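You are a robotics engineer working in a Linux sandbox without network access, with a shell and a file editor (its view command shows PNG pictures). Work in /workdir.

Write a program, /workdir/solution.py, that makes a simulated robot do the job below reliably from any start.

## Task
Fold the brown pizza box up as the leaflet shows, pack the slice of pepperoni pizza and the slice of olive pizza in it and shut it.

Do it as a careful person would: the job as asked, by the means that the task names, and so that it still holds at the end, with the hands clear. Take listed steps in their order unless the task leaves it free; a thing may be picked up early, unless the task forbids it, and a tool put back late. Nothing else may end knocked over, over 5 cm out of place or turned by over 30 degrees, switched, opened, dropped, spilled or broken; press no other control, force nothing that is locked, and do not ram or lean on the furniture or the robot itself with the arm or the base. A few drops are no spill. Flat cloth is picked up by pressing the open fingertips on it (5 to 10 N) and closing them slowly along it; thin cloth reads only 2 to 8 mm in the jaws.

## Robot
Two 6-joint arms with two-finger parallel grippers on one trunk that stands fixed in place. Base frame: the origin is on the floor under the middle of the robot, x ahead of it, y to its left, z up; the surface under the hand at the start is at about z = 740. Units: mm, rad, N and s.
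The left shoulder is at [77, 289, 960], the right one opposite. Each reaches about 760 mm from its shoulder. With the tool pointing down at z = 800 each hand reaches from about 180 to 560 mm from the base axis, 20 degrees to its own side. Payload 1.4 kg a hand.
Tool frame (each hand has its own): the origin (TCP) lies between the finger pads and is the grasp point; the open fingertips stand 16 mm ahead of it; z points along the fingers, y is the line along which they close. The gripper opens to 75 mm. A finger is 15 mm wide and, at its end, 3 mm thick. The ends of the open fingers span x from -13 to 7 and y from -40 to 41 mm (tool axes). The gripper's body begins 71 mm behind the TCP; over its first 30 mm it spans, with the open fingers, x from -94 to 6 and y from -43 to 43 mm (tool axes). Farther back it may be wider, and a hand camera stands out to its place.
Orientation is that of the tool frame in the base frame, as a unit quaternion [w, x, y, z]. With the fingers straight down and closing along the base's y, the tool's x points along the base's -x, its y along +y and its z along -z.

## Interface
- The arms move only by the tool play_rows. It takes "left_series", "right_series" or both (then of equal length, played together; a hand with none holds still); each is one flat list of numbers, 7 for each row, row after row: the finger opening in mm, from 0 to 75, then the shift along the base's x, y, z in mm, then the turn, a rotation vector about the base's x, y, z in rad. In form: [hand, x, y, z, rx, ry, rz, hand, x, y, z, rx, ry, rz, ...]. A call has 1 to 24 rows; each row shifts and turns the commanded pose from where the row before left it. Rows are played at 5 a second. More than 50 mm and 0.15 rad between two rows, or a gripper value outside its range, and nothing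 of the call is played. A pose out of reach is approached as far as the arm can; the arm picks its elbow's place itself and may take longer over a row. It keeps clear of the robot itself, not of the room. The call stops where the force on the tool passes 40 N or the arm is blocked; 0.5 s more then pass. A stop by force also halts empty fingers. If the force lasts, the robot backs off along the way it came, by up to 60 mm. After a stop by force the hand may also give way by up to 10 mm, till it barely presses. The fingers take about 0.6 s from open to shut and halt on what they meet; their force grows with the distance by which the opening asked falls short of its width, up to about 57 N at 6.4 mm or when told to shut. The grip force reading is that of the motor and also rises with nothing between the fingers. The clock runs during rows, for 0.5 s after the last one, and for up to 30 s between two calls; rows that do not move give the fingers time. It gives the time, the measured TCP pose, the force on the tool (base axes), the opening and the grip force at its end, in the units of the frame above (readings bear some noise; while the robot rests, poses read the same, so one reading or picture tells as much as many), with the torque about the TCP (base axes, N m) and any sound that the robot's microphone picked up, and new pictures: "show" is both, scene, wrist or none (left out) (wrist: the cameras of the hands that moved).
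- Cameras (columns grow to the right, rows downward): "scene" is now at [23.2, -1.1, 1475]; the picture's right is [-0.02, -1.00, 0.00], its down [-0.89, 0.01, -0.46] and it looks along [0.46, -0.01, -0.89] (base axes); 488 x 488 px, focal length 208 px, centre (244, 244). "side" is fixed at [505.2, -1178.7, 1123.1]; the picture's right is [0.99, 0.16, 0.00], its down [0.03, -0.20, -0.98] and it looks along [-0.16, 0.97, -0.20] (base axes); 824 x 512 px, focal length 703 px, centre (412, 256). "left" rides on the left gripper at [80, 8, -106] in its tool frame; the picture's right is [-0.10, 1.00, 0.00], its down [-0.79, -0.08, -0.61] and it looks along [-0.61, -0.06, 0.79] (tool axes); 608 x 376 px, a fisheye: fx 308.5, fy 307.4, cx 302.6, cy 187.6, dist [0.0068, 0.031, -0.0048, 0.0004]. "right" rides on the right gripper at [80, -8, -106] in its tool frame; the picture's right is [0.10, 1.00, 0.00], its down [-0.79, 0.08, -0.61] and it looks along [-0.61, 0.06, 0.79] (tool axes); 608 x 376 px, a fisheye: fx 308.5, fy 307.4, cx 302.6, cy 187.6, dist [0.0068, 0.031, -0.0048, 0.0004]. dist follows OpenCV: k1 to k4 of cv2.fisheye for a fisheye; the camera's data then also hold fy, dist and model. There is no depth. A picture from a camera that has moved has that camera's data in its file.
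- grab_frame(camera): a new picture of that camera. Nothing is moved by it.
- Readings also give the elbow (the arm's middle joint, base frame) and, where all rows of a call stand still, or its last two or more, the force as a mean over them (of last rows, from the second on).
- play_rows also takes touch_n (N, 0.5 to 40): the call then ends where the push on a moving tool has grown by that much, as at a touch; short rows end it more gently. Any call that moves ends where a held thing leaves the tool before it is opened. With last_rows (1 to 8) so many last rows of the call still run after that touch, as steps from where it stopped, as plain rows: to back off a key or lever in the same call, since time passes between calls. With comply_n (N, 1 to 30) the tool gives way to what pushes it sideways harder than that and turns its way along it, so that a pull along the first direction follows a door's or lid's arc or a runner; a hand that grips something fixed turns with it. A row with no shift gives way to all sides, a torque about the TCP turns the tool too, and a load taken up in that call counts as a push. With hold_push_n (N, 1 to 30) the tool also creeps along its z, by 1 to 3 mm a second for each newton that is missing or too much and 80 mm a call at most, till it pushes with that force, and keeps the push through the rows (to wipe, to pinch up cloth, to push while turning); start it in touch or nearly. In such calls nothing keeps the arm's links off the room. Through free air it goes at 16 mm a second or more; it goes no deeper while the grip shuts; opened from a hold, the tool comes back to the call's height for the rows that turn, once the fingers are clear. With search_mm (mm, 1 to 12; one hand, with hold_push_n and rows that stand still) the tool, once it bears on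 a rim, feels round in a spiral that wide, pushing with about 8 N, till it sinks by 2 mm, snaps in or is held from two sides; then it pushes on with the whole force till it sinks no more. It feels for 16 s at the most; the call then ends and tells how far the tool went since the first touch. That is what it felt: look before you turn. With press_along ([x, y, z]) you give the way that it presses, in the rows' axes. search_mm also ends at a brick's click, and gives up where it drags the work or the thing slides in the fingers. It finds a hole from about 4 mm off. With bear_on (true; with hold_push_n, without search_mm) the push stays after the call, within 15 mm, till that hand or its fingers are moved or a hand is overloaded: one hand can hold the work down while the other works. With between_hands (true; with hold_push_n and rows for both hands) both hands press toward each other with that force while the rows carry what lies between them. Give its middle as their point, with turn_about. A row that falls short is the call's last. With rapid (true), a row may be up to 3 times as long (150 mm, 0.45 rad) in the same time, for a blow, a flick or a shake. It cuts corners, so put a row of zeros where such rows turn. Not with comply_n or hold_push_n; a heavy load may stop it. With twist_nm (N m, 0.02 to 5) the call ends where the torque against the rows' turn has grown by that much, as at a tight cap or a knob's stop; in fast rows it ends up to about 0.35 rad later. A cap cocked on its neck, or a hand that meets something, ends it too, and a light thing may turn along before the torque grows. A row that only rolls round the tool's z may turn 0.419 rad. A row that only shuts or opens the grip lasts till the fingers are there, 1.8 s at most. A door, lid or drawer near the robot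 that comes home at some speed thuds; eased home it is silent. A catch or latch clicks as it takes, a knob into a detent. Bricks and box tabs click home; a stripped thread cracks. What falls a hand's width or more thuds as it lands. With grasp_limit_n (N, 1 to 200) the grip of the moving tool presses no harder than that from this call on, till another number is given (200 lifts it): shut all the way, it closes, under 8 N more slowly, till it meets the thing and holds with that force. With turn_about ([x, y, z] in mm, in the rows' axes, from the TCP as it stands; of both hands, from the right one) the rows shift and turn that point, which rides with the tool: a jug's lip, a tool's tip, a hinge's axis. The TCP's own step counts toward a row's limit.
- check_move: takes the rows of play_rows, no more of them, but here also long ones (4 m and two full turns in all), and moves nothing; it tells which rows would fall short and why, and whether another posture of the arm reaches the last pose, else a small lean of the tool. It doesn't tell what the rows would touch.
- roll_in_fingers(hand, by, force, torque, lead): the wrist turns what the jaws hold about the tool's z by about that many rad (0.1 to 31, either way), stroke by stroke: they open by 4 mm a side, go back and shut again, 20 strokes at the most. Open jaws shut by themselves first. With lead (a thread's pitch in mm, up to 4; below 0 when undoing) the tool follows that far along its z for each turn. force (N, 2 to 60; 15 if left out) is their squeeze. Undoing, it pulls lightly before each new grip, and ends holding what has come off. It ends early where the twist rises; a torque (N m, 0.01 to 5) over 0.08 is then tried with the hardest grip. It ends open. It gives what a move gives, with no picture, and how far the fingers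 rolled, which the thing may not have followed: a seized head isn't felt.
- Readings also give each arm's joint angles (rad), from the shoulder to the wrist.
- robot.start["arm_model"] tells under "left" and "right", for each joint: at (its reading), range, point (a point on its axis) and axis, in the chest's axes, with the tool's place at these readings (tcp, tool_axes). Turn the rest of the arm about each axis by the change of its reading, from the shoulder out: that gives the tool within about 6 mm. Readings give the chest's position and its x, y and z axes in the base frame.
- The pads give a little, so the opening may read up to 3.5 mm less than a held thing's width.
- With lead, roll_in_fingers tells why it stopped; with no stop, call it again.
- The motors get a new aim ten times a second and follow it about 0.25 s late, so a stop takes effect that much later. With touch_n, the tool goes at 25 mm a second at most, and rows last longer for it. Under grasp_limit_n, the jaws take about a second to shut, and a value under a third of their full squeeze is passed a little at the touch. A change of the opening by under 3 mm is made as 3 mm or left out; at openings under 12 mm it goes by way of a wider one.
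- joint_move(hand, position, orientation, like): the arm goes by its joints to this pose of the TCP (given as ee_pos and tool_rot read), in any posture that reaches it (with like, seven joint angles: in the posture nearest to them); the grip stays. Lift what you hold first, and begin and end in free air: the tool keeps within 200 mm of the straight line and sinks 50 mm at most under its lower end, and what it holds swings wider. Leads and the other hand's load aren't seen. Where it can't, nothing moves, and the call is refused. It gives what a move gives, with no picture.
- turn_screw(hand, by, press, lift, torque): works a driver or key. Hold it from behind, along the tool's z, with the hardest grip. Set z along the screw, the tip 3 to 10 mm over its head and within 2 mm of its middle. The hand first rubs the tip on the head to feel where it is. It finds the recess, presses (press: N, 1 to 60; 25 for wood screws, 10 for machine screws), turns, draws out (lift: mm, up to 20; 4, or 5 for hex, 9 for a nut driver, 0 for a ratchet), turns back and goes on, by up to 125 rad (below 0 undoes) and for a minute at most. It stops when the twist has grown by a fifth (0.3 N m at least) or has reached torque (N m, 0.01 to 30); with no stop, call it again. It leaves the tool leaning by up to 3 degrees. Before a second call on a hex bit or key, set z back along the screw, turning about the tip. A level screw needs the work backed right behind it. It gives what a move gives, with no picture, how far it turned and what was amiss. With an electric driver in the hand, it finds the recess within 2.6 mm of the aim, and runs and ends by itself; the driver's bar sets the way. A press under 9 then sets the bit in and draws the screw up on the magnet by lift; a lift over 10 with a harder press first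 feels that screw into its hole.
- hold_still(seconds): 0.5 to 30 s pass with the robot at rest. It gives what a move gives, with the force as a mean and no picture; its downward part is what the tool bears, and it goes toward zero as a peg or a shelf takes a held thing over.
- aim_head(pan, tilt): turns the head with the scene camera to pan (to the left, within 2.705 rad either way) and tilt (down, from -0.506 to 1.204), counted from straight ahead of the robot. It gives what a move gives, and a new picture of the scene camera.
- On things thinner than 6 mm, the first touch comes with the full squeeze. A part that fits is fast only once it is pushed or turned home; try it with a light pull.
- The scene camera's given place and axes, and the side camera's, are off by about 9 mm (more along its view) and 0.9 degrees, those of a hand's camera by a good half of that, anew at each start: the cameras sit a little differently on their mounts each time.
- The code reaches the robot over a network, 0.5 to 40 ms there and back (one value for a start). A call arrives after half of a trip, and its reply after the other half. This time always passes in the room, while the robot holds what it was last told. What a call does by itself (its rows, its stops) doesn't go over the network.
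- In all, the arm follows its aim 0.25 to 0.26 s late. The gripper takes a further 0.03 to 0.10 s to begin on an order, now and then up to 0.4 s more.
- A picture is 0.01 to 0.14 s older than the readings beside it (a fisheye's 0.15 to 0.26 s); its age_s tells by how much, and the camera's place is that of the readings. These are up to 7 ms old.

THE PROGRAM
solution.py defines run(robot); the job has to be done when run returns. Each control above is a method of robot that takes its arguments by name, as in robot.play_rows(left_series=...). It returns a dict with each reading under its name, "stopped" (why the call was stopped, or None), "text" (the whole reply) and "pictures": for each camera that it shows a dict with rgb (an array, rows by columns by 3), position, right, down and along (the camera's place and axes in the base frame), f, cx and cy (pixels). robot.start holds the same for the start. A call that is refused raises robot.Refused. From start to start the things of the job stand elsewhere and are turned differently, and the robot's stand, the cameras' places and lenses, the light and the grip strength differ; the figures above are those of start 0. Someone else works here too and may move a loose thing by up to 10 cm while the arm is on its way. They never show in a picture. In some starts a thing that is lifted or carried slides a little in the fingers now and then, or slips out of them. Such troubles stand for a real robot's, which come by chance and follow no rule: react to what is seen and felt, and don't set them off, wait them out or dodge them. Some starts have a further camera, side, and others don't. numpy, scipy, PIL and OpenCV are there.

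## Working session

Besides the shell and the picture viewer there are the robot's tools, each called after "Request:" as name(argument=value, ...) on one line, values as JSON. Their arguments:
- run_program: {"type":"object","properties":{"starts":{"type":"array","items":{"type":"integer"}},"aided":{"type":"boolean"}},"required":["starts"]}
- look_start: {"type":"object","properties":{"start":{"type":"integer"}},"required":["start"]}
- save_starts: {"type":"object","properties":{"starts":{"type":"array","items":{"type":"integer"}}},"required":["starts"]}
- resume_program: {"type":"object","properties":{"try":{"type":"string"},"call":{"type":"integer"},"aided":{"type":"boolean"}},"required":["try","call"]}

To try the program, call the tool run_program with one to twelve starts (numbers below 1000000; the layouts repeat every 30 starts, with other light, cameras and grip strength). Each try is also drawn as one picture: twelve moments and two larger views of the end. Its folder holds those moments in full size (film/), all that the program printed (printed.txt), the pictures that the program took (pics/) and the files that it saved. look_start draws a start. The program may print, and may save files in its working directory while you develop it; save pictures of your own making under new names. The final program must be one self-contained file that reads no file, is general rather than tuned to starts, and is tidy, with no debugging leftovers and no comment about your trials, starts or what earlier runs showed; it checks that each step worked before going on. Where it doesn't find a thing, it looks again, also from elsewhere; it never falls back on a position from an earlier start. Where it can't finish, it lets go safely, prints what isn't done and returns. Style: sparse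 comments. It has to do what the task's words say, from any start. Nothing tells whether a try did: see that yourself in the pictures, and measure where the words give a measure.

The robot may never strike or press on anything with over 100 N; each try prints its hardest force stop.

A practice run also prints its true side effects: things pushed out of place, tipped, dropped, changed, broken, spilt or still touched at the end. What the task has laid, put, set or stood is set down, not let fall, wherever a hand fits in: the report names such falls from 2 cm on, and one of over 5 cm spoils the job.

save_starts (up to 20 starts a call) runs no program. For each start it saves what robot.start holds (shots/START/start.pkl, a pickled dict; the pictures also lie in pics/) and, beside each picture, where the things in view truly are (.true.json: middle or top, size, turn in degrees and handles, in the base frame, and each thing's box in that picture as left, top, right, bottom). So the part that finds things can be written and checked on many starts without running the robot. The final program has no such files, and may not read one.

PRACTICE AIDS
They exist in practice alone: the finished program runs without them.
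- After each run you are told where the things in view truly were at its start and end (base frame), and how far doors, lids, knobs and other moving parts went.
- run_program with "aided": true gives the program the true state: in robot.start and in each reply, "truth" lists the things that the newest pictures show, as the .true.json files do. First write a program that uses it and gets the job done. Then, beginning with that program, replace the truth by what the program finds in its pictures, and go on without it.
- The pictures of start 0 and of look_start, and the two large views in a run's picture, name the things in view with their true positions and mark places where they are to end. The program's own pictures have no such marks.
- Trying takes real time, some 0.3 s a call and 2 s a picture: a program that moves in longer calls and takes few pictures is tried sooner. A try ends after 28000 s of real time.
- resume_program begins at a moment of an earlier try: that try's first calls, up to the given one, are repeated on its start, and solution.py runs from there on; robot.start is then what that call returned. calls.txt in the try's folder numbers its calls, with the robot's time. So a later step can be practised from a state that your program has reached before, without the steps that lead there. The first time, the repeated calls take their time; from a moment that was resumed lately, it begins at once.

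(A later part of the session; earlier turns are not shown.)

```bash
cd /workdir && cat src/g_job.py
```

```text
KINDS = "pepperoni", "olive"
SLICE_RIM = np.vstack([np.linspace((0, -49.5, 0), (side * 31.4, 44.4, 0), 12) for side in (1, -1)]
                      + [grid(range(-20, 21, 10), [49], [0])])
SIDES, FRONT_EARS, BACK_EARS, WINGS = (
    [(name, 1), (name, -1)] for name in ("side", "front ear", "back ear", "wing"))
FRONT = "front", "top", "inner"
ROLLED = dict.fromkeys((*FRONT, *SIDES, *FRONT_EARS), (90, 0))
UNROLLED = [{**dict(zip(FRONT, folds)), **dict.fromkeys(SIDES, (76, 3)), **dict.fromkeys(FRONT_EARS, (86, 7))}
            for folds in ([(46, 9), (45, 12), (52, 12)], [(45, 9), (38, 12), (5, 8)],
                          [(38, 10), (4, 5), (2, 3)], [(0, 0)] * 3)]
SHUT = {"back": (88, 1), "lid": (94, 3), "flap": (85, 0), **dict.fromkeys(WINGS, (93, 0))}
OPEN = [{"back": (back, 9), "lid": (lid, 9), "flap": (58, 9)}
        for back, lid in ((42, 42), (42, 22), (42, 2), (18, 0))]


def room_in_box(places):
    """How far slices at these places in the box keep from where the wings and the flap go."""
    return (vec(79, 80) - np.abs(placed(places, SLICE_RIM)[..., :2] - vec(0, 2))).min((-1, -2))


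def fingers_fit(place):
    """Whether the open fingers find room beside a slice at that place in the box."""
    return np.abs(placed(place, grid((-48, 48), (-15, 35), [0]))[:, :2]).max() < 80


def free_berths(taken):
    """The best place in the box for each turn of a slice, beside one that is or will be there."""
    berths = []
    for angle in rad(np.arange(0, 360, 30)):
        places = grid(*[np.arange(-48, 49, 6)] * 2, [angle])
        others = placed(places * vec(-1, -1, 1) + np.pi * Z if taken is None else taken[None], SLICE_RIM)
        between = norm(placed(places, SLICE_RIM)[:, :, None] - others[:, None], axis=-1).min((1, 2))
        room = np.minimum(room_in_box(places), between - 11)
        berths.append((places[room.argmax()], room.max()))
    return [(place, room) for place, room in berths if room > 1]


class Job(Rig):
    """The steps of the job; each looks first, acts, and tells whether it has worked."""

    def __init__(self, robot):
        super().__init__(robot)
        self.planner = Planner(self)
        self.walls, self.laid, self.board, self.leaflet = [], set(), None, None

    def track(self, view, hinges=(), held=False):
        return self.box.locate(view, hinges, held) > 0.3

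    def still_picture(self, arm):
        arm.wait(2)
        self.play()
        return self.picture(arm.side)

    def box_picture(self, arm):
        """A hand's picture, in which other things of the card's colour are marked, too."""
        view = self.still_picture(arm)
        view.paint(view.free, placed(self.board, grid((-82, 0, 82), range(-132, 133, 66), (0, 22))), 0)
        if arm.load:
            (p, r), grip = arm.pose(), arm.load[0]
            rim = np.vstack([SLICE_RIM * vec(1.3, 1.2, 1) + height * Z for height in (-8, 24)])
            view.paint(view.free, p + (rim - grip.p) @ grip.r @ r.T, 0)
        return view

    def glance(self, arm, *hinges, held=False):
        return self.track(self.box_picture(arm), hinges, held)

    def look(self, arm, *hinges):
        before = self.box.place
        if not self.glance(arm, *hinges):
            raise Failed("the box can't be made out")
        if apart(before, self.box.place) > 40:
            raise Failed("the box has moved")

    def viewpoint(self, arm, spot, place=None, unlike=(), distances=(110, 160)):
        """Bring a hand's camera over a spot, in a posture near the present one or unlike some."""
        ways = Viewer.ways(spot, distances)
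        marks, q = self.planner.rate(arm, ways, self.box.place if place is None else place)
        marks += np.minimum(self.room(arm, q[:, 0]), 0) * 3
        if len(unlike):
            marks += 12 * np.min([norm((q[:, 0] - old) * vec(1, 1, 1, 1, 2, 0.6), axis=1)
                                  for old in unlike], 0)
        else:
            marks -= 3 * norm(q[:, 0] - arm.q, axis=1)
        if marks.max() < -60:
            raise OutOfReach(f"the {arm.side} camera can't get near")
        self.visit(arm, ways[marks.argmax()].pose, place)

    def inspect(self, arm, spot, *hinges):
        tried = []
        for _ in range(3):
            self.viewpoint(arm, spot, unlike=tried)
            if self.glance(arm, *hinges):
                return
            tried.append(arm.q)
        raise Failed("the box can't be made out")

    def turned_out(self, arm, hoped, *feared):
        """Look whether the box has the folds hoped for."""
        tried = []
        self.box.loosen(3)
        for _ in range(4):
            self.viewpoint(arm, vec(0, -40, 35), unlike=tried)
            state = self.box.recognise(self.box_picture(arm), (hoped, *feared))
            if state:
                return state is hoped
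            tried.append(arm.q)
        raise Failed("the box can't be made out")

    def hand_for(self, place):
        return min(self.arms.values(), key=lambda arm: norm(arm.chain.foot[:2] - place[:2]))

    def overview(self):
        """A scene picture with the arms out of the way, and the box's place in it."""
        for arm in self.arms.values():
            self.park(arm)
        for pan, tilt in ((0.4, 1.1), (-0.4, 1.1), (0, 0.9), (0, 1.1)):
            scene = self.picture("scene")
            place, mark = find_box(scene, self.box.folds)
            if mark > 0.33:
                return scene, vec(*place[:2], wrap(place[2]))
            with suppress(self.robot.Refused, AttributeError):
                self.robot.aim_head(pan=pan, tilt=tilt)
        raise Failed("the box isn't in sight")

    def find_again(self):
        self.box.loosen(8)
        arm = self.hand_for(self.box.place)
        try:
            self.park(self.other(arm))
            self.inspect(arm, 20 * Z)
        except Failed:
            self.box.x[:3] = self.overview()[1]
            self.box.loosen(15)
            self.inspect(self.hand_for(self.box.place), 20 * Z)

    def survey(self):
        """Find the things, and learn each arm's errors from how its camera sees the flat blank."""
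        self.box = Tracker(self.arms)
        scene, first = self.overview()
        self.box.x[:3] = first
        self.box.update(scene, first)
        self.note_surroundings([scene])
        views = []
        for arm in sorted(self.arms.values(), key=lambda arm: -arm.sign * first[1]):
            tried = []
            spots = sorted(grid([0], (-110, -30, 50, 130, 210), [0]),
                           key=lambda spot: norm(placed(first, spot[None]) - arm.chain.foot))
            for spot in (spots[0], spots[3], spots[1], spots[2], spots[0], spots[1]):
                with suppress(OutOfReach):
                    self.viewpoint(arm, spot, unlike=tried, distances=(90, 140) if tried else (190,))
                    view = self.box_picture(arm)
                    self.box.see_fingertips(view)
                    views += [view] * self.box.calibrate(view, 48 if tried else 98)
                    tried.append(arm.q)
            self.park(arm)
        scene, last = self.overview()
        self.note_surroundings([scene, *views])
        return len(views) > 6 and apart(last, self.box.place) < 12

    def note_surroundings(self, views):
        self.board, self.leaflet = None, None
        self.check_surroundings(views)
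        self.edge = find_table_edge(views[0], self.box.place)

    def check_surroundings(self, views):
        self.board = find_board(views[0], self.box.frames(), self.board)[0]
        self.leaflet = find_leaflet(views, self.leaflet)[0]
        self.things = [leaflet_block(self.leaflet), *board_blocks(self.board)]

    def prepare(self, *roles, enough=-7, **options):
        """Choose the hands and ways for a step, and first slide the box to where they reach."""
        self.check_surroundings([self.picture("scene")])
        for _ in range(4):
            _, arms, ways, carry = self.planner.choose(roles, self.walls, enough, **options)
            if not arms:
                break
            if not carry:
                self.park(self.other(arms[-1]))
                return *arms, *ways
            self.carry(*carry)
            enough -= 8
        raise OutOfReach("the hands find no room")

    def carry(self, arm, way, path):
        self.park(self.other(arm))
        if self.walls:
            rest = self.pinch(arm, way, way.wall, 14)
            hold = way.pose(16)
        else:
            self.visit(arm, way.pose(72))
            self.look(arm)
            self.move(arm, way.pose(12), step=12)
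            self.move(arm, way.pose(2, -8 * Z), rows=7)
            ahead = unit(vec(*(path[-1] - path[0])[:2], 0)) @ turn(Z, path[0, 2])
            hold = way.pose(2, 2.5 * ahead - 8 * Z)
        for place in path[1:]:
            self.move(arm, hold, place, step=10)
        self.settle(arm, 3)
        self.box.x[:3] = path[-1]
        self.box.loosen(5 if self.walls else 20)
        arm.withdraw(62, max(arm.opening, 45))
        if self.walls:
            self.box.expect(way.wall, rest, 5)
        if not self.glance(arm):
            self.find_again()

    def pinch(self, arm, way, wall, height, held=False):
        self.visit(arm, way.pose(72, 45, wall=wall, aside=6))
        if held:
            self.glance(arm, held=True)
        else:
            self.look(arm)
        aside = 0 if wall == "front" else 24 * np.cos(rad(self.box.angle(wall)))
        self.move(arm, way.pose(66, 45, wall=wall, aside=aside))
        self.settle(arm, 2.5)
        self.move(arm, way.pose(height, 45, wall=wall, aside=aside / 2), step=10)
        self.settle(arm)
        self.move(arm, way.pose(height, wall=wall), rows=5)
        self.clench(arm, 8)
        arm.wait(2)
        self.play(grasp_limit_n=30)
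        rest = self.box.angle(wall)
        self.box.loosen(4)
        self.box.expect(wall, 88, 3)
        return rest

    def crease(self, hinge, length, top, enough):
        arm, way = self.prepare(Creaser.ways(hinge))
        self.visit(arm, way.pose(0, 75, 22, 75))
        angles = []
        for _ in range(9):
            views = way.views()
            self.move(arm, views[self.planner.rate(arm, views, self.box.place)[0].argmax()].pose, step=15)
            self.look(arm, *{hinge} - self.box.fixed)
            angle = self.box.angle(hinge)
            if angle > enough:
                return True
            in_vain = sum(angle < earlier + 1.5 for earlier in angles)
            if in_vain > 2:
                raise Failed("the crease doesn't take")
            if self.planner.rate(arm, [way], self.box.place)[0][0] < -30 - way.cost:
                break
            angles.append(angle)
            reached = self.stroke(arm, way, length, angle * (angle > (20 if in_vain else 12)), top)
            self.box.expect(hinge, 0.58 * (reached - 16), 12)
            self.box.loosen(4)
        return False

    def stroke(self, arm, way, length, angle, top):
        """Roll the panel up by its gripped edge or, once it is steep, sweep it over."""
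        def put(*where, rows=1, step=30, **forces):
            self.move(arm, way.pose(*where, **forces), rows=rows, step=step)

        out, up = length * upward(angle)[1:]
        back, start, lean = min(70 - out, 44 if top < 160 else 48), 5.5 if angle < 4 else 1, 0
        put(start, 75, back, 62)
        put(start, 75, back, 16, step=10)
        self.settle(arm)
        put(start, 75, back, 7, step=6)
        put(start, 75, back, 5 if angle < 4 else 3, press=18, share=0, rows=3)
        width, reached = back + out, angle
        if angle < 30:
            for i, opening in enumerate(np.arange(72, width - 17, -3)):
                put(start * max(0.4, 1 - i / 11), max(opening, width - 2), back - min(i + 1, 2),
                    opening=opening, press=18, share=0, rows=1 + (opening < width + 4))
            self.play(grasp_limit_n=9)
            width, back = arm.width, np.clip(arm.width + 1 - out, back - 10, back + 5)
        elif angle < 45:
            put(0, width, back, press=23, rows=3)
            self.play(grasp_limit_n=9)
        if angle < 45:
            put(0, width, back, opening=width - 9, press=23, pull=2)
            arm.wait(3)
            while lean < 31 and reached < 100:
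                reached += 3
                _, x, z = back * Y + length * upward(reached)
                width = np.sqrt(max(x * x + z * z - up * up, 100))
                lean = deg(np.arctan2(z, x) - np.arctan2(up, width))
                put(-lean, width - 1, back, opening=width - 8, press=23, roll=min(270, lean * 15), pull=3)
            self.play(grasp_limit_n=16 if angle < 20 else 11)
        if reached - lean > 36 and back > 33:
            top = top if back > 43 else min(top, 132)
            for reached in (*np.arange(reached + 8, top, 8), top):
                reach = min(0.62 * length, 0.545 * back / np.sin(rad(max(reached, 92) - 33)))
                _, x, z = back * Y + reach * upward(reached) - 2 * upward(reached + 90) - CARD / 2 * Z
                over = reached > 115
                lean = min(33, lean + 8, deg(np.arctan2(z, x)) if over else 33)
                width = max((np.hypot(x, z) - 2) * over, (back * Y + length * upward(reached)) @ upward(lean))
                put(-lean, min(width, 75), back, press=np.interp(reached, [130, 170], [23, 18]),
                    roll=np.interp(reached, [100, 160], [250, -60]), pull=3)
            arm.wait(2)
            self.play(grasp_limit_n=14)
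            put(-lean, arm.width, back, press=11, rows=2)
            put(-25, back + 5, back, press=13, roll=100, rows=6)
            put(-12, 72, back, press=12, rows=3)
        arm.line(opening=75, rows=3)
        arm.withdraw(22)
        put(0, 75, back, 66, step=15)
        return reached

    def hold_down(self, arm, way):
        self.visit(arm, way.pose(60))
        self.clench(arm)
        self.move(arm, way.pose(16), step=15)
        self.move(arm, way.pose(5), step=5)
        self.move(arm, way.pose(1, 4), rows=4)
        self.move(arm, way.pose(0, 20))
        self.play()
        self.box.loosen(1.5)

    def fold_ear(self, hinge, enough):
        side, root = PANELS[hinge][:2]
        spots = [(0, -40), (0, 40), *grid((-60, 0, 60), (170, 240, -175)[:2 + (self.box.angle("front") < 10)])]
        arm, holder, way, hold = self.prepare(
            Sweeper.ways(hinge, self.box.folds), Presser.ways(spots, root), enough=-16)
        self.hold_down(holder, hold)
        self.visit(arm, way.hover(-12).off(15 * Z, 75))
        self.look(arm, side, hinge)
        way.frame, start = panel_frames(None, self.box.folds)[side], self.box.angle(hinge) - 12
        self.move(arm, way.hover(start))
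        self.clench(arm)
        self.move(arm, way.pose(start).off(6 * hinge[1] * X), step=10)
        self.settle(arm, 2.5)
        for angle in np.linspace(start, EAR_FOLD, 18):
            self.move(arm, way.pose(angle, np.interp(angle - start, [10, 26], [0, 1.4])))
        arm.wait(2)
        self.play()
        for angle in np.linspace(EAR_FOLD - 20, 80, 4):
< truncated lines 329-469 >
...lls()]
        arm, holder, way, hold = self.prepare(Hoister.ways(WINGS), holds, enough=-10, moving="back")
        self.inspect(holder, 20 * Z)
        self.hold_down(holder, hold)
        wing, start = self.pinch(arm, way, way.wall, 14), self.box.angle("back")
        for angle in np.linspace(start, way.top, 16):
            self.move(arm, way.raised(angle, 3.5))
        arm.wait(3)
        self.play()
        for angle in np.linspace(way.top, 20, 10):
            self.move(arm, way.raised(angle))
        arm.withdraw(50, 30)
        self.play()
        holder.withdraw(0)
        holder.shift(72 * Z, step=20)
        self.box.expect(way.wall, wing, 3)
        self.box.expect("back", 20, 8)
        self.box.loosen(3)
        self.park(arm)
        self.inspect(holder, vec(0, 60, 40), "back")
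        if self.box.angle("back") > 11:
            return True
        self.check_ears()
        return False

    def floor_at(self, place):
        if (np.abs(within(self.box.place, place)[:2]) < 88).all():
            return CARD
        return BOARD[2] * (np.abs(within(self.board, place)) < BOARD + 12)[:2].all()

    def spot_slices(self, arm, kinds, near, span):
        view, found = self.still_picture(arm), {}
        for kind in kinds:
            place, _ = find_slice(view, kind, self.floor_at(near), near, span)
            floor = self.floor_at(place)
            place, mark = find_slice(view, kind, floor, place, 50)
            if mark > 0.62 and kind == max(KINDS, key=lambda other: slice_score(view, other, floor)(place)):
                found[kind] = place
        return found

    def find_slices(self):
        """Look for the slices on the board, in the box, and on the table round them."""
        ends = [self.board + turn(Z, self.board[2]) @ (far * Y) for far in (70, -70)]
        between = [self.board + (self.box.place - self.board) * share for share in (0.35, 0.65)]
        likely = [self.board, self.box.place][::-1 if self.laid else 1]
        found, tried = {}, []
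        for again, spot in enumerate([*likely, *ends, *between] * 2):
            arm = self.hand_for(spot)
            self.park(self.other(arm))
            with suppress(OutOfReach):
                self.viewpoint(arm, 20 * Z, spot, tried * (again > 5), (140, 190))
                found.update(self.spot_slices(arm, set(KINDS) - set(found), spot, 200))
                tried.append(arm.q)
            if len(found) == len(KINDS):
                return found
        raise Failed("a slice isn't in sight")

    def pack(self):
        places = self.find_slices()
        inside = {kind: within(self.box.place, places[kind]) for kind in KINDS}
        packed = [kind for kind in KINDS if room_in_box(inside[kind]) > -1
                  and (kind in self.laid or not fingers_fit(inside[kind]))]
        if len(packed) == len(KINDS):
            return True
        kinds = [kind for kind in KINDS if kind not in packed]
        kinds = [kind for kind in kinds if self.floor_at(places[kind]) == CARD] or kinds
        berths = free_berths(inside[packed[0]] if packed else None)
        if not berths:
            berths, kinds = free_berths(None), packed
        grips = Server.ways()
        marks = {(arm, kind): self.planner.rate(arm, grips, places[kind])[0]
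                 for arm in self.arms.values() for kind in kinds}
        arm, kind = max(marks, key=lambda key: marks[key].max())
        best = marks[arm, kind].max()
        if best < -11 and any(self.rake(far, places[far]) for far in sorted(kinds, key=lambda k: places[k][0])):
            return False
        ways = [Server(*grip.grip, berth, -mark - room / 2) for berth, room in berths
                for grip, mark in zip(grips, marks[arm, kind]) if mark > best - 7]
        if not ways:
            raise Failed("a slice is out of reach")
        self.serve(*self.prepare(ways, enough=-8, teams=[(arm,)]), kind, places[kind])
        return False

    def sight(self, arm, kind, place, floor):
        """The exact place of a slice that lies just under the fingers, or in them."""
        found, mark, rise = gauge_slice(self.still_picture(arm), kind, place, floor)
        if mark < 0.72 - self.planner.caution / 100 or norm((found - place)[:2]) > 16 or abs(rise) > 14:
            raise Failed("the slice has moved")
        return found

    def check_hold(self, arm, way, kind):
        self.play()
        p, r = arm.pose()
        spin = r @ way.r.T
        x, y, z = p - spin @ way.p
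        place = vec(x, y, np.arctan2(spin[1, 0], spin[0, 0]))
        way.slip(within(place, self.sight(arm, kind, place, z - TABLE - CARD / 2)))

    def serve(self, arm, way, kind, seen):
        self.visit(arm, way.hover(self.floor_at(seen)), seen)
        place = self.spot_slices(arm, [kind], seen, 130).get(kind)
        if place is None or apart(seen, place) > 35:
            return
        self.take(arm, way, kind, place)
        self.visit(arm, way.pose(85, 0, way.berth))
        self.look(arm)
        with suppress(Failed):
            self.check_hold(arm, way, kind)
        if arm.width < 15:
            raise Failed("the slice has slipped out")
        self.lay(arm, way, self.box.place + turn(Z, self.box.place[2]) @ way.berth)
        self.laid.add(kind)
        self.box.loosen(3)
        self.glance(arm)

    def take(self, arm, way, kind, place):
        floor = self.floor_at(place)
        for height in (32, 18):
            self.move(arm, way.pose(floor + height, 68), place, step=10)
            self.settle(arm, 2)
            place = self.sight(arm, kind, place, floor)
        self.move(arm, way.pose(floor + 15, 66), place)
        self.move(arm, way.pose(floor, 64), place, step=4)
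        self.settle(arm)
        self.laid.discard(kind)
        self.clench(arm, SOFT)
        # Fingertips that drag on the board stop short of the slice.
        self.move(arm, way.pose(floor + 4, 0), place, rows=3)
        self.clench(arm, SOFT)
        if arm.width < 20:
            raise Failed("the fingers missed the slice")
        arm.load = way, place
        self.move(arm, way.pose(floor + 20, 0), place, step=4)
        self.check_hold(arm, way, kind)
        self.move(arm, way.pose(85, 0), place, step=12)

    def lay(self, arm, way, place):
        floor = self.floor_at(place)
        if arm.pose()[0][2] > TABLE + 62:
            self.move(arm, way.pose(62, 0), place, step=12)
            self.settle(arm, 3)
        self.move(arm, way.pose(floor + 9, 0), place, step=10)
        self.settle(arm, 2)
        self.move(arm, way.pose(floor + 1, 0), place, step=3)
        self.play()
        arm.load = None
        arm.grip(arm.width + 12)
        self.play()
        self.move(arm, way.pose(floor + 20, arm.opening), place, step=7)
        self.move(arm, way.pose(85, arm.opening), place, step=15)

    def rake(self, kind, place):
        """Draw a slice over the board toward the arm; tells whether there was room for that."""
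        arm = self.hand_for(place)
        middle = placed(place, vec(0, 12, 0)[None])[0]
        nearest = np.clip(within(self.board, arm.chain.foot), 42 - BOARD, BOARD - 42) * vec(1, 1, 0)
        away = middle - placed(self.board, nearest[None])[0]
        frame = vec(*middle[:2], np.arctan2(away[1], away[0]))
        rim = (placed(place, slice_pattern(kind)[0]) - middle) @ turn(Z, frame[2])
        edge = rim[np.abs(rim[:, 1]) < 15, 0].max()
        ways = Raker.ways(edge, min(norm(away), 110))
        marks = self.planner.rate(arm, ways, frame)[0]
        if away @ unit(middle - arm.chain.foot) < 15 or marks.max() < -60 or self.floor_at(place) < BOARD[2]:
            return False
        way = ways[marks.argmax()]
        self.park(self.other(arm))
        self.visit(arm, way.pose(way.start, 52), frame)
        for height in (52, 18):
            self.move(arm, way.pose(way.start, height), frame, step=8)
            if apart(self.spot_slices(arm, [kind], place, 130).get(kind, place), place) > 30:
                break
        else:
            self.move(arm, way.pose(way.start), frame, step=4)
            self.settle(arm)
            self.move(arm, way.pose(way.end), frame, step=6)
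            self.move(arm, way.pose(way.end + 8, 8), frame)
        arm.shift(50 * Z)
        self.play()
        return True

    def shut(self):
        arm, tucker, way, tuck = self.prepare(Lowerer.ways(), Tucker.ways(), enough=-10, moving="back")
        ajar = self.box.angle("lid") > 70
        self.inspect(tucker, vec(0, 0, 40), *["back"] * (not ajar))
        with self.trying():
            if ajar:
                self.visit(tucker, tuck.pressing(70))
                self.press_lid(tucker, tuck)
            else:
                self.lower_lid(arm, tucker, way, tuck)
                self.tuck_flap(arm, tucker, way, tuck)
                self.press_lid(tucker, tuck)
                self.move(arm, way.backing().off(20 * Y))
                arm.shift(50 * Z)
            self.play()
        self.park(arm)
        return self.turned_out(tucker, SHUT, *OPEN) and self.box.angle("lid") > 85

    def lower_lid(self, arm, tucker, way, tuck):
        self.visit(tucker, tuck.holding().off(45 * upward(50, -1)))
        self.move(tucker, tuck.holding().off(10 * upward(50, -1)), step=10)
        self.settle(tucker, 1)
        self.move(tucker, tuck.holding().off(0), step=4)
        self.move(tucker, tuck.holding(), rows=4)
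        self.play(grasp_limit_n=30)
        start = max(2, self.box.angle("back") - 11)
        self.visit(arm, way.raising(start).off(60 * upward(55)))
        for angle in np.linspace(start, 90, 18):
            self.move(arm, way.raising(angle), step=18)
        for angle in range(12, 61, 4):
            self.move(arm, way.lowering(angle))
        self.play()
        tucker.withdraw(0)
        self.move(tucker, tuck.holding().off(vec(0, -60, 4)), step=15)
        self.play()
        self.box.expect("back", 90.5, 0.5)
        self.box.expect("lid", 57, 4)
        self.box.loosen(3)

    def tuck_flap(self, arm, tucker, way, tuck):
        self.visit(tucker, tuck.tucking(57, 55, 0).off(vec(0, -15, 40), 75))
        self.glance(tucker, "lid", "flap", held=True)
        lid, flap = self.box.angle("lid"), self.box.angle("flap")
        self.move(tucker, tuck.tucking(lid, flap, 0).off(25 * Z), rows=3)
        self.move(tucker, tuck.tucking(lid, flap - 14, 0), step=8)
        self.settle(tucker)
        for step in ((lid, flap + 6, 0.5), (lid + 3, flap + 16, 1.3)):
            self.move(tucker, tuck.tucking(*step), rows=3)
        self.play(grasp_limit_n=20)
        self.move(arm, way.lowering(60).off(vec(0, 25, 30)))
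        self.move(arm, way.backing().off(vec(0, 15, 50)))
        self.move(arm, way.backing().off(8 * Y), step=12)
        self.settle(arm)
        self.move(arm, way.backing(), step=4)
        self.play()
        for lid, flap, force in ((64, 80, 2.5), (68, 92, 3.6), (72, 104, 4.5), (76, 104, 4.5), (79, 101, 4)):
            self.move(tucker, tuck.tucking(lid, flap, force), rows=3)
            self.move(arm, way.backing(force * np.sin(rad(lid + flap - 90))), rows=3)
            self.insist(arm, tucker)
        self.move(tucker, tuck.tucking(79, 101, 0).off(vec(0, -10, 3)), rows=3)
        self.move(arm, way.backing(), rows=3)
        self.move(tucker, tuck.pressing(55).off(-20 * Y, 34))

    def press_lid(self, tucker, tuck):
        self.move(tucker, tuck.pressing(50), rows=3)
        self.move(tucker, tuck.pressing(28), step=8)
        self.move(tucker, tuck.pressing(0, 3), step=5)
        self.insist(tucker)
        tucker.withdraw(50)

    def let_go(self):
        """Put back what is held, and lift the fingers off the work."""
        for arm in self.arms.values():
            if arm.rows:
                arm.forget_plan()
        for arm in self.arms.values():
            if arm.load and arm.width > 15:
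                way, place = arm.load
                if norm(arm.pose()[0][:2] - place[:2]) > 40:
                    self.move(arm, Pose(vec(*arm.pose()[0][:2], 85), arm.pose()[1]), np.zeros(3), step=12)
                    self.visit(arm, way.pose(85, 0), place)
                self.lay(arm, way, place)
            arm.load = None
            if self.room(arm, arm.q_plan) < -5:
                arm.retreat()
            self.play(grasp_limit_n=20)

    def achieve(self, what, tries, step, *details):
        self.planner.caution, lost = 0, False
        for _ in range(tries):
            try:
                if lost:
                    self.let_go()
                    if step != self.survey:
                        self.find_again()
                lost = False
                if step(*details):
                    return
            except TROUBLES as trouble:
                self.report(trouble)
                lost = True
        raise Failed(what)

    @contextmanager
    def trying(self):
        """After a move that fails, go on with the fingers clear of the work."""
        try:
            yield
        except TROUBLES as trouble:
            self.report(trouble)
            self.let_go()

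    def report(self, trouble):
        print("Trouble:", trouble)
        self.planner.caution = 0 if isinstance(trouble, OutOfReach) else min(self.planner.caution + 5, 12)

    def finish(self):
        for _ in range(3):
            with suppress(*TROUBLES):
                self.let_go()
                for arm in self.arms.values():
                    self.park(arm)
                return

    def make_room(self):
        self.prepare(Roller.ways(), SideHolder.ways(), enough=-11)
        return True

    def raise_side(self):
        sides = [hinge for hinge in SIDES if hinge not in self.walls]
        hinge = max(sides, key=lambda side: self.planner.choose([Creaser.ways(side)])[0])
        if self.crease(hinge, 48.2, 142, 72):
            self.walls.append(hinge)
        return len(self.walls) == 2

    def check_ears(self):
        arm = self.hand_for(placed(self.box.place, 80 * Y[None])[0])
        self.park(self.other(arm))
        self.inspect(arm, vec(0, 80, 25), *BACK_EARS)
        return all(self.box.angle(ear) > 80 or self.fold_ear(ear, 80) for ear in BACK_EARS)

    def steps(self):
        yield "find the things", 4, self.survey
        yield "raise the side walls", 10, self.raise_side
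        yield "make room for the front wall", 4, self.make_room
        for ear in FRONT_EARS + BACK_EARS:
            yield f"fold the {ear[0]}s in", 6, self.fold_ear, ear, 76
        yield "roll the front wall over", 5, self.fold_front
        yield "press its tabs home", 4, self.latch
        yield "keep the back ears in", 5, self.check_ears
        for wing in WINGS:
            yield "raise the lid's wings", 6, self.crease, wing, 38, 180, 84
        yield "raise the lid's flap", 5, self.crease, "flap", 39, 115, 48
        yield "raise the back wall", 5, self.raise_back
        yield "pack the slices", 14, self.pack
        yield "shut the lid", 6, self.shut
```

```bash
cd /workdir && sed -n 325,472p src/g_job.py; cat src/z_run.py
```

```text
            self.move(arm, way.pose(angle, np.interp(angle - start, [10, 26], [0, 1.4])))
        arm.wait(2)
        self.play()
        for angle in np.linspace(EAR_FOLD - 20, 80, 4):
            self.move(arm, way.pose(angle, 0))
        self.play()
        for hand in (arm, holder):
            hand.withdraw(0)
            hand.shift(72 * Z, step=20)
        self.box.expect(hinge, 84, 10)
        self.box.expect(side, self.box.angle(side) - 4, 5)
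        self.box.loosen(2)
        self.park(holder)
        self.inspect(arm, root * vec(0.6, 1, 0) + 20 * Z, side, hinge)
        return self.box.angle(hinge) > enough

    def fold_front(self):
        arm, holder, way, hold = self.prepare(Roller.ways(), SideHolder.ways(), enough=-14)
        front, top, inner = (self.box.angle(hinge) for hinge in FRONT)
        self.pinch(holder, hold, SIDES[0], 8)
        holder.withdraw(65, 35)
        self.box.expect(SIDES[0], 77, 3)
        self.pinch(holder, hold, SIDES[1], 8)
        self.inspect(arm, vec(0, -120, 0))
        with self.trying():
            if front < 25:
                self.lift_front(arm, holder, way)
            else:
                self.right_front(arm, holder, way, front, top, inner)
            self.bend_front(arm, holder, way, hold, max(top, 9), max(inner, 6))
            self.roll_front(arm, way, max(inner, 16))
            self.park(arm)
            holder.withdraw(65, 35)
            self.play()
        self.park(arm)
        return self.turned_out(holder, ROLLED, *UNROLLED)

    def bear_down(self, holder, *force, rows=8):
        holder.line(push=turn(Z, self.box.place[2]) @ force, rows=rows)

    def lift_front(self, arm, holder, way):
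        """Tip the box, so that the shut fingers get under its front edge, and raise that."""
        home = holder.pose()[0] - 1.5 * Z
        holder.shift(20 * Z, push=0.5 * Z, step=6)
        self.settle(holder)
        self.visit(arm, way.under(-212, 55))
        self.clench(arm)
        for y, z in ((-203, 7), (-199, 4)):
            self.move(arm, way.under(y, z), step=8)
            self.settle(arm, 1)
        self.move(arm, way.under(-186, 5, Y), step=4)
        self.move(arm, way.under(-181, 11, (0, 1.5, 0.5)), rows=3)
        self.play()
        holder.line(home, push=-Z, rows=5)
        self.bear_down(holder, 0, -1, -20)
        self.move(arm, way.under(-183, 13, (0, 2.5, 2)), rows=5)
        arm.wait(6)
        for angle in range(10, 91, 5):
            self.move(arm, way.raising(angle))
        self.play()

    def right_front(self, arm, holder, way, front, top, inner):
        """Stand a front wall up again that has sprung back."""
        first = way.rolling(top - 10, inner, 32, -36, 0, 48, front - 10)
        self.visit(arm, first.off(60 * upward(54, -1)))
        self.bear_down(holder, 0, -1, -20)
        self.move(arm, first, step=8)
        for angle in np.linspace(front, 90.5, 10):
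            self.move(arm, way.rolling(top + 5, inner + 5, 32, -36, 2.3, 48, angle), step=8)
        self.play()

    def bend_front(self, arm, holder, way, hold, top, inner):
        """Bend the inner wall over the first ear, and hold it while the holder changes sides."""
        for hinge, angle in zip((*FRONT, *FRONT_EARS), (89, top, inner, 90, 90)):
            self.box.expect(hinge, angle, 3 + top / 10)
        self.box.x[:2] -= 0.6 * holder.lag()[:2]
        self.box.loosen(4)
        if self.glance(arm, "front", held=True) and self.box.angle("front") < 70:
            raise Failed("the front wall stayed down")
        if top < 15:
            self.move(arm, way.rolling(10, 7, 33, -32, 3.5, 48), rows=8)
        self.bear_down(holder, 0, -3, -20)
        for angle in (15, 25, 35, 45):
            self.move(arm, way.rolling(max(angle, top), max(inner, 13), 32, -38, 5, 48), rows=3)
        self.play(grasp_limit_n=25)
        self.move(arm, way.bent(max(inner, 16)), rows=4)
        self.bear_down(holder, 0, 0, -10, rows=4)
        self.play()
        holder.withdraw(65, 35)
        self.play()
        for hinge, angle in zip(("top", "inner", *SIDES, *FRONT_EARS), (60, max(inner, 13), 80, 86, 107, 95)):
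            self.box.expect(hinge, angle, 4)
        self.box.loosen(2)
        self.pinch(holder, hold, SIDES[0], 8, held=True)
        holder.line(holder.pose()[0] - 2 * Z)
        self.bear_down(holder, 0, -3, -20)
        for hinge, angle in zip(("top", SIDES[0], FRONT_EARS[0]), (73, 90, 90)):
            self.box.expect(hinge, angle, 3)
        self.glance(arm, held=True)

    def roll_front(self, arm, way, inner):
        """Roll the inner wall down, squeeze it against the ears, and push its tabs into the slots."""
        self.move(arm, way.bent(inner, 1), rows=8)
        arm.wait(2)
        self.play()
        self.move(arm, way.rolled(54 + inner), rows=8)
        for angle in np.linspace(64 + inner, 160, 9):
            self.move(arm, way.rolled(angle), rows=3)
            arm.wait(1)
        self.play(grasp_limit_n=25)
        for _ in range(4):
            self.move(arm, way.squeezing(3, arm.width + 3), rows=3)
            for share in np.linspace(0.2, 1, 5):
                self.move(arm, way.squeezing(3 - 7 * share, arm.width * (1 - share)), rows=2)
                arm.wait(2)
            self.play(grasp_limit_n=40)
            if arm.width < 10.5:
                break
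        self.move(arm, way.squeezing(5, 0), rows=4)
        self.play()
        for limit, force in ((40, 17), (20, 17), (12, 13), (8, 8), (5, 5), (3, 5), (1, 5)):
            arm.line(opening=0, push=-force * Z, rows=2)
            arm.wait(4)
            self.play(grasp_limit_n=limit)
        arm.withdraw(62, 35)
        self.play(grasp_limit_n=20)

    def latch(self):
        arm, way = self.prepare(Latcher.ways())
        self.visit(arm, way.ridge(35).off(0, 75))
        self.look(arm)
        self.clench(arm)
        self.move(arm, way.ridge(15))
        self.settle(arm, 1)
        self.move(arm, way.ridge(1), step=5)
        self.move(arm, way.ridge(0, 22), rows=12)
        arm.wait(2)
        self.play()
        arm.withdraw(40)
        self.play()
        self.box.loosen(2)
        return self.clicks > 1

    def raise_back(self):
        holds = [way for way in Presser.ways(grid((-40, 0, 40), (-20, 15)), 15 * Y) if way.clears_walls()]
        arm, holder, way, hold = self.prepare(Hoister.ways(WINGS), holds, enough=-10, moving="back")
        self.inspect(holder, 20 * Z)
        self.hold_down(holder, hold)
def run(robot):
    job = Job(robot)
    steps = list(job.steps())
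    with suppress(Failed):
        while steps:
            job.achieve(*steps[0])
            del steps[0]
    job.finish()
    if steps:
        print("Not done:", "; ".join(dict.fromkeys(step[0] for step in steps)))
    else:
        print("The box is folded, packed and shut.")
```

```bash
cd /workdir && cat src/c_find.py
```

```text
BOARD = vec(70, 120, 12)
SHEET = vec(135, 210, 265)
SLICE_TOP, CRUST_TOP, SLICE_LENGTH, SLICE_TAPER = 13.8, 18.0, 99.0, rad(18.5)
TOPPINGS = np.array([[0, -9, 0], [-11.6, 17, 0], [10.7, 14.5, 0]])
TOPPING_RADII = {"pepperoni": (0, 9.5), "olive": (2.4, 6.3)}


def grid(*axes):
    return np.stack(np.meshgrid(*axes, indexing="ij"), -1).reshape(-1, len(axes)).astype(float)


def placed(places, points):
    """Points of a thing in the base frame, for stacked places (x, y, turn) on the table."""
    x, y, angle = (np.asarray(places)[..., i, None] for i in range(3))
    c, s, (u, v, w) = np.cos(angle), np.sin(angle), points.T
    return np.stack([x + c * u - s * v, y + s * u + c * v, TABLE + w + 0 * x], -1)


def within(frame, place):
    """A place as seen from another one."""
    return (place - frame) @ turn(Z, frame[2])


def apart(a, b):
    return np.hypot(norm((a - b)[..., :2], axis=-1), 150 * wrap((a - b)[..., 2]))


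def best_place(score, seeds, spread, known=None):
    """Climb from the best seeds to the highest score; a known place stays unless clearly beaten."""
    random = np.random.default_rng(0)
    marks = np.concatenate([score(part) for part in np.array_split(seeds, len(seeds) // 1000 + 1)])
    places = seeds[np.argsort(-marks)[:16]]
    for share in 0.62 ** np.arange(8):
        strays = np.r_[np.zeros((1, 3)), random.normal(0, share, (40, 3)) * spread]
        tried = places[:, None] + strays
        marks = score(tried)
        keep = np.argsort(-marks.max(1))[:len(places) * 2 // 3 + 1]
        places = tried[keep, marks[keep].argmax(1)]
    if known is not None and marks.max() < max(score(known) + 0.3, 0.55):
        return known, score(known)
    return places[0], marks.max()


def contrast(view, image, inner, outer):
    """A score of places: how much more the image holds at the inner points than at the outer."""
    def mean(places, points):
        return view.pick(image, placed(places, points)).mean(-1)

    return lambda places: (mean(places, inner) - mean(places, outer)) / 2


def find_box(view, folds):
    shadow = np.zeros((200, 200), "u1")
    for name, (p, r) in panel_frames(None, folds).items():
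        corners = p + PANELS[name][3] @ r.T
        cv2.fillPoly(shadow, [np.int32(np.round(corners[:, :2] / 5 + 100))], 1)
    depth = cv2.blur(shadow.astype("f4"), (11, 11))
    inner, outer = (np.c_[np.argwhere(band)[::13, ::-1] * 5.0 - 500, np.zeros(-(-band.sum() // 13))]
                    for band in ((shadow > 0) & (depth < 0.99), (shadow == 0) & (depth > 0.01)))
    seeds = grid(np.arange(175, 700, 30), np.arange(-500, 550, 30), rad(np.arange(-180, 180, 10)))
    return best_place(contrast(view, view.brown, inner, outer), seeds, vec(12, 12, 0.07))


def find_board(view, frames, known=None):
    brown = view.brown.copy()
    for name, (p, r) in frames.items():
        view.paint(brown, p + PANELS[name][3] @ r.T, 0)
    spots = grid(np.arange(-77, 78, 14), np.arange(-127.5, 128, 15), BOARD[2:])
    depth = (BOARD - np.abs(spots))[:, :2].min(1)
    score = contrast(view, brown, spots[(depth > 0) & (depth < 25)], spots[depth < 0])
    seeds = grid(np.arange(175, 800, 25), np.arange(-550, 550, 25), rad(np.arange(0, 180, 18)))
    return best_place(score, seeds, vec(10, 10, 0.12), known)


def find_leaflet(views, known=None):
    """The middle of the foot of the white sheet that leans beyond the work."""
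    rim = np.array([[t, side, 0, side] for t in np.linspace(0.05, 0.9, 7) for side in (-1, 1)]
                   + [[0, t, -1, 0] for t in np.linspace(-0.95, 0.95, 16)]
                   + [[1, t, 1, 0] for t in np.linspace(-0.9, 0.9, 6)])
    plane = np.array([SHEET * vec(1, 0, 1), SHEET * Y])
    spots, out = rim[:, :2] @ plane, rim[:, 2:] @ unit(plane)
    whites = [np.where(view.free & (view.brown < 0), np.log(view.smooth.min(2) + 10), np.nan)
              for view in views]

    def score(places):
        total = 0
        for view, white in zip(views, whites):
            for width in (5, 14):
                inner, outer = (view.pick(white, placed(places, spots + side * width * out), np.nan)
                                for side in (-1, 1))
                total += np.nan_to_num(np.clip((inner - outer) / 0.2, -0.3, 1)).mean(-1) / 2
        return total

    seeds = grid(np.arange(400, 900, 20), np.arange(-400, 600, 40), rad(np.arange(-48, 49, 6)))
    return best_place(score, seeds, vec(10, 20, 0.05), known)


def board_blocks(place):
    """The board, and the food that lies within its rim."""
    return [block(vec(*place[:2], TABLE), turn(Z, place[2]), -size, size)
            for size in (BOARD, BOARD + vec(-14, -22, CRUST_TOP))]


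def leaflet_block(place):
    r = turn(Z, place[2]) @ turn(Y, np.arctan2(SHEET[0], SHEET[2]))
    return block(vec(*place[:2], TABLE), r, (-6, -SHEET[1] - 15, 0), (150, SHEET[1] + 15, 305))


def find_table_edge(view, place):
    """A point on the table's near edge, or where the trunk hides the table, and its normal."""
    light, middle = np.log(view.smooth[..., 2] + 20), vec(*place[:2], TABLE)
    plain = cv2.erode(view.free * (view.brown < 0.9), np.ones((5, 5), "u1"))
    reach, found = np.arange(50, max(place[0] - 170, 60), 1.5), []
    for angle in rad(np.arange(-4, 4.1, 0.25)):
        normal = turn(Z, angle) @ -X
        lines = (middle + reach[:, None, None] * normal
                 + np.linspace(place[1] - 500, place[1] + 330, 150)[:, None] * cross(Z, normal))
        pixels, seen = view.pixel(lines), view.pick(plain, lines) > 0
        across = 1.5 * unit(view.pixel(lines + normal) - pixels)
        before, step, after = np.abs(np.diff(
            [cv2.blur(sample(light, pixels + by * across), (5, 1)) for by in (-3, -1, 1, 3)], axis=0))
        share = (seen & (step > before + after / 2 + 0.03)).sum(1) / (seen.sum(1) + 15)
        found += [(far - 80 * mark, far, angle) for far, mark in zip(reach, share) if mark > 0.5]
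        if angle == 0:
            found.append((np.inf, reach[view.pick(view.free, lines).sum(1) > 15].max(initial=50), 0))
    _, far, angle = min(found)
    normal = turn(Z, angle) @ -X
    return middle + far * normal, normal


def slice_pattern(kind, extent=95):
    """Points on a slice's top, and how light its cheese, crust and toppings are there."""
    spots = grid(np.arange(-33, 34, 2.2), np.arange(-48, 50, 2.2), [0])
    tipped = spots + Y * SLICE_LENGTH / 2
    radius = norm(tipped, axis=1)
    beyond = np.abs(tipped[:, 0]) * np.cos(SLICE_TAPER) - tipped[:, 1] * np.sin(SLICE_TAPER)
    nearest = norm(spots[:, None] - TOPPINGS, axis=2).min(1)
    topping = nearest == np.clip(nearest, *TOPPING_RADII[kind])
    light = np.where(topping, -1.3, np.interp(radius, [81, 83, 86, 89], [0, -0.9, -0.8, -0.35]))
    keep = (beyond < -1) & (radius < extent)
    return spots[keep], unit(light[keep] - light[keep].mean())


def slice_score(view, kind, floor, extent=95):
    spots, pattern = slice_pattern(kind, extent)

    def score(places):
        seen = view.pick(view.green, placed(places, spots + Z * (floor + SLICE_TOP)))
        seen = seen - seen.mean(-1, keepdims=True)
        return seen @ pattern / np.sqrt(dot(seen, seen) + 0.01 * len(spots))

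    return score


def find_slice(view, kind, floor, middle, span):
    """The place of a slice that lies on a floor of that height, and how well it matches."""
    steps = np.arange(-span, span, 2.0)
    ground = grid(middle[0] + steps, middle[1] + steps, [TABLE + floor + SLICE_TOP])
    flat = view.pick(np.where(view.free, view.green, 0), ground).reshape(len(steps), -1)
    dark = cv2.morphologyEx(flat, cv2.MORPH_BLACKHAT, np.ones((15, 15), "u1"))
    dark = gaussian_filter(dark, 2.5)
    peaks = np.where(dark == cv2.dilate(dark, np.ones((7, 7), "u1")), dark, 0).ravel()
    seeds = [[*(ground[i] - turn(Z, angle) @ TOPPINGS[0])[:2], angle]
             for i in np.argsort(-peaks)[:40] for angle in rad(np.arange(-180, 180, 10))]
    return best_place(slice_score(view, kind, floor), np.array(seeds), vec(2, 2, 0.08))


def topping_centres(view, kind, place, floor):
    ring = np.array([turn(Z, angle)[0] for angle in rad(np.arange(0, 360, 7.5))])
    centres, steps = placed(place, TOPPINGS + Z * (floor + SLICE_TOP)), np.linspace(-2.5, 2.5, 21)
    for limit in (4, 2, 1.2, 0.8, 0.8):
        spokes = centres[:, None, None] + ring[:, None] * (TOPPING_RADII[kind][1] + steps)[:, None]
        rise = np.maximum(np.gradient(sample(view.green, view.pixel(spokes)), axis=-1), 1e-4) ** 3
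        rim = rise @ steps / rise.sum(-1)
        centres = centres + np.clip(rim - np.roll(rim, 24, 1), -limit, limit) @ ring / 48
    return centres


def gauge_slice(view, kind, place, floor):
    """From near by: a slice's place, its mark and, by how large it looks, how much higher it lies."""
    seeds = place + grid(*[np.arange(-21, 22, 3)] * 2, rad([-10, 0, 10]))
    place, mark = best_place(slice_score(view, kind, floor, 76), seeds, vec(1.5, 1.5, 0.05))
    centres = topping_centres(view, kind, place, floor)
    middle, model = centres.mean(0), TOPPINGS @ turn(Z, place[2]).T
    across = unit(cross(Z, middle - view.p))
    true, seen = (model - model.mean(0)) @ across, (centres - middle) @ across
    nearer = (view.p - middle) * (0.99 - (true @ true) / (true @ seen))
    return place + np.clip(nearer, -10, 10) * vec(0.5, 0.5, 0), mark, nearer[2]
```

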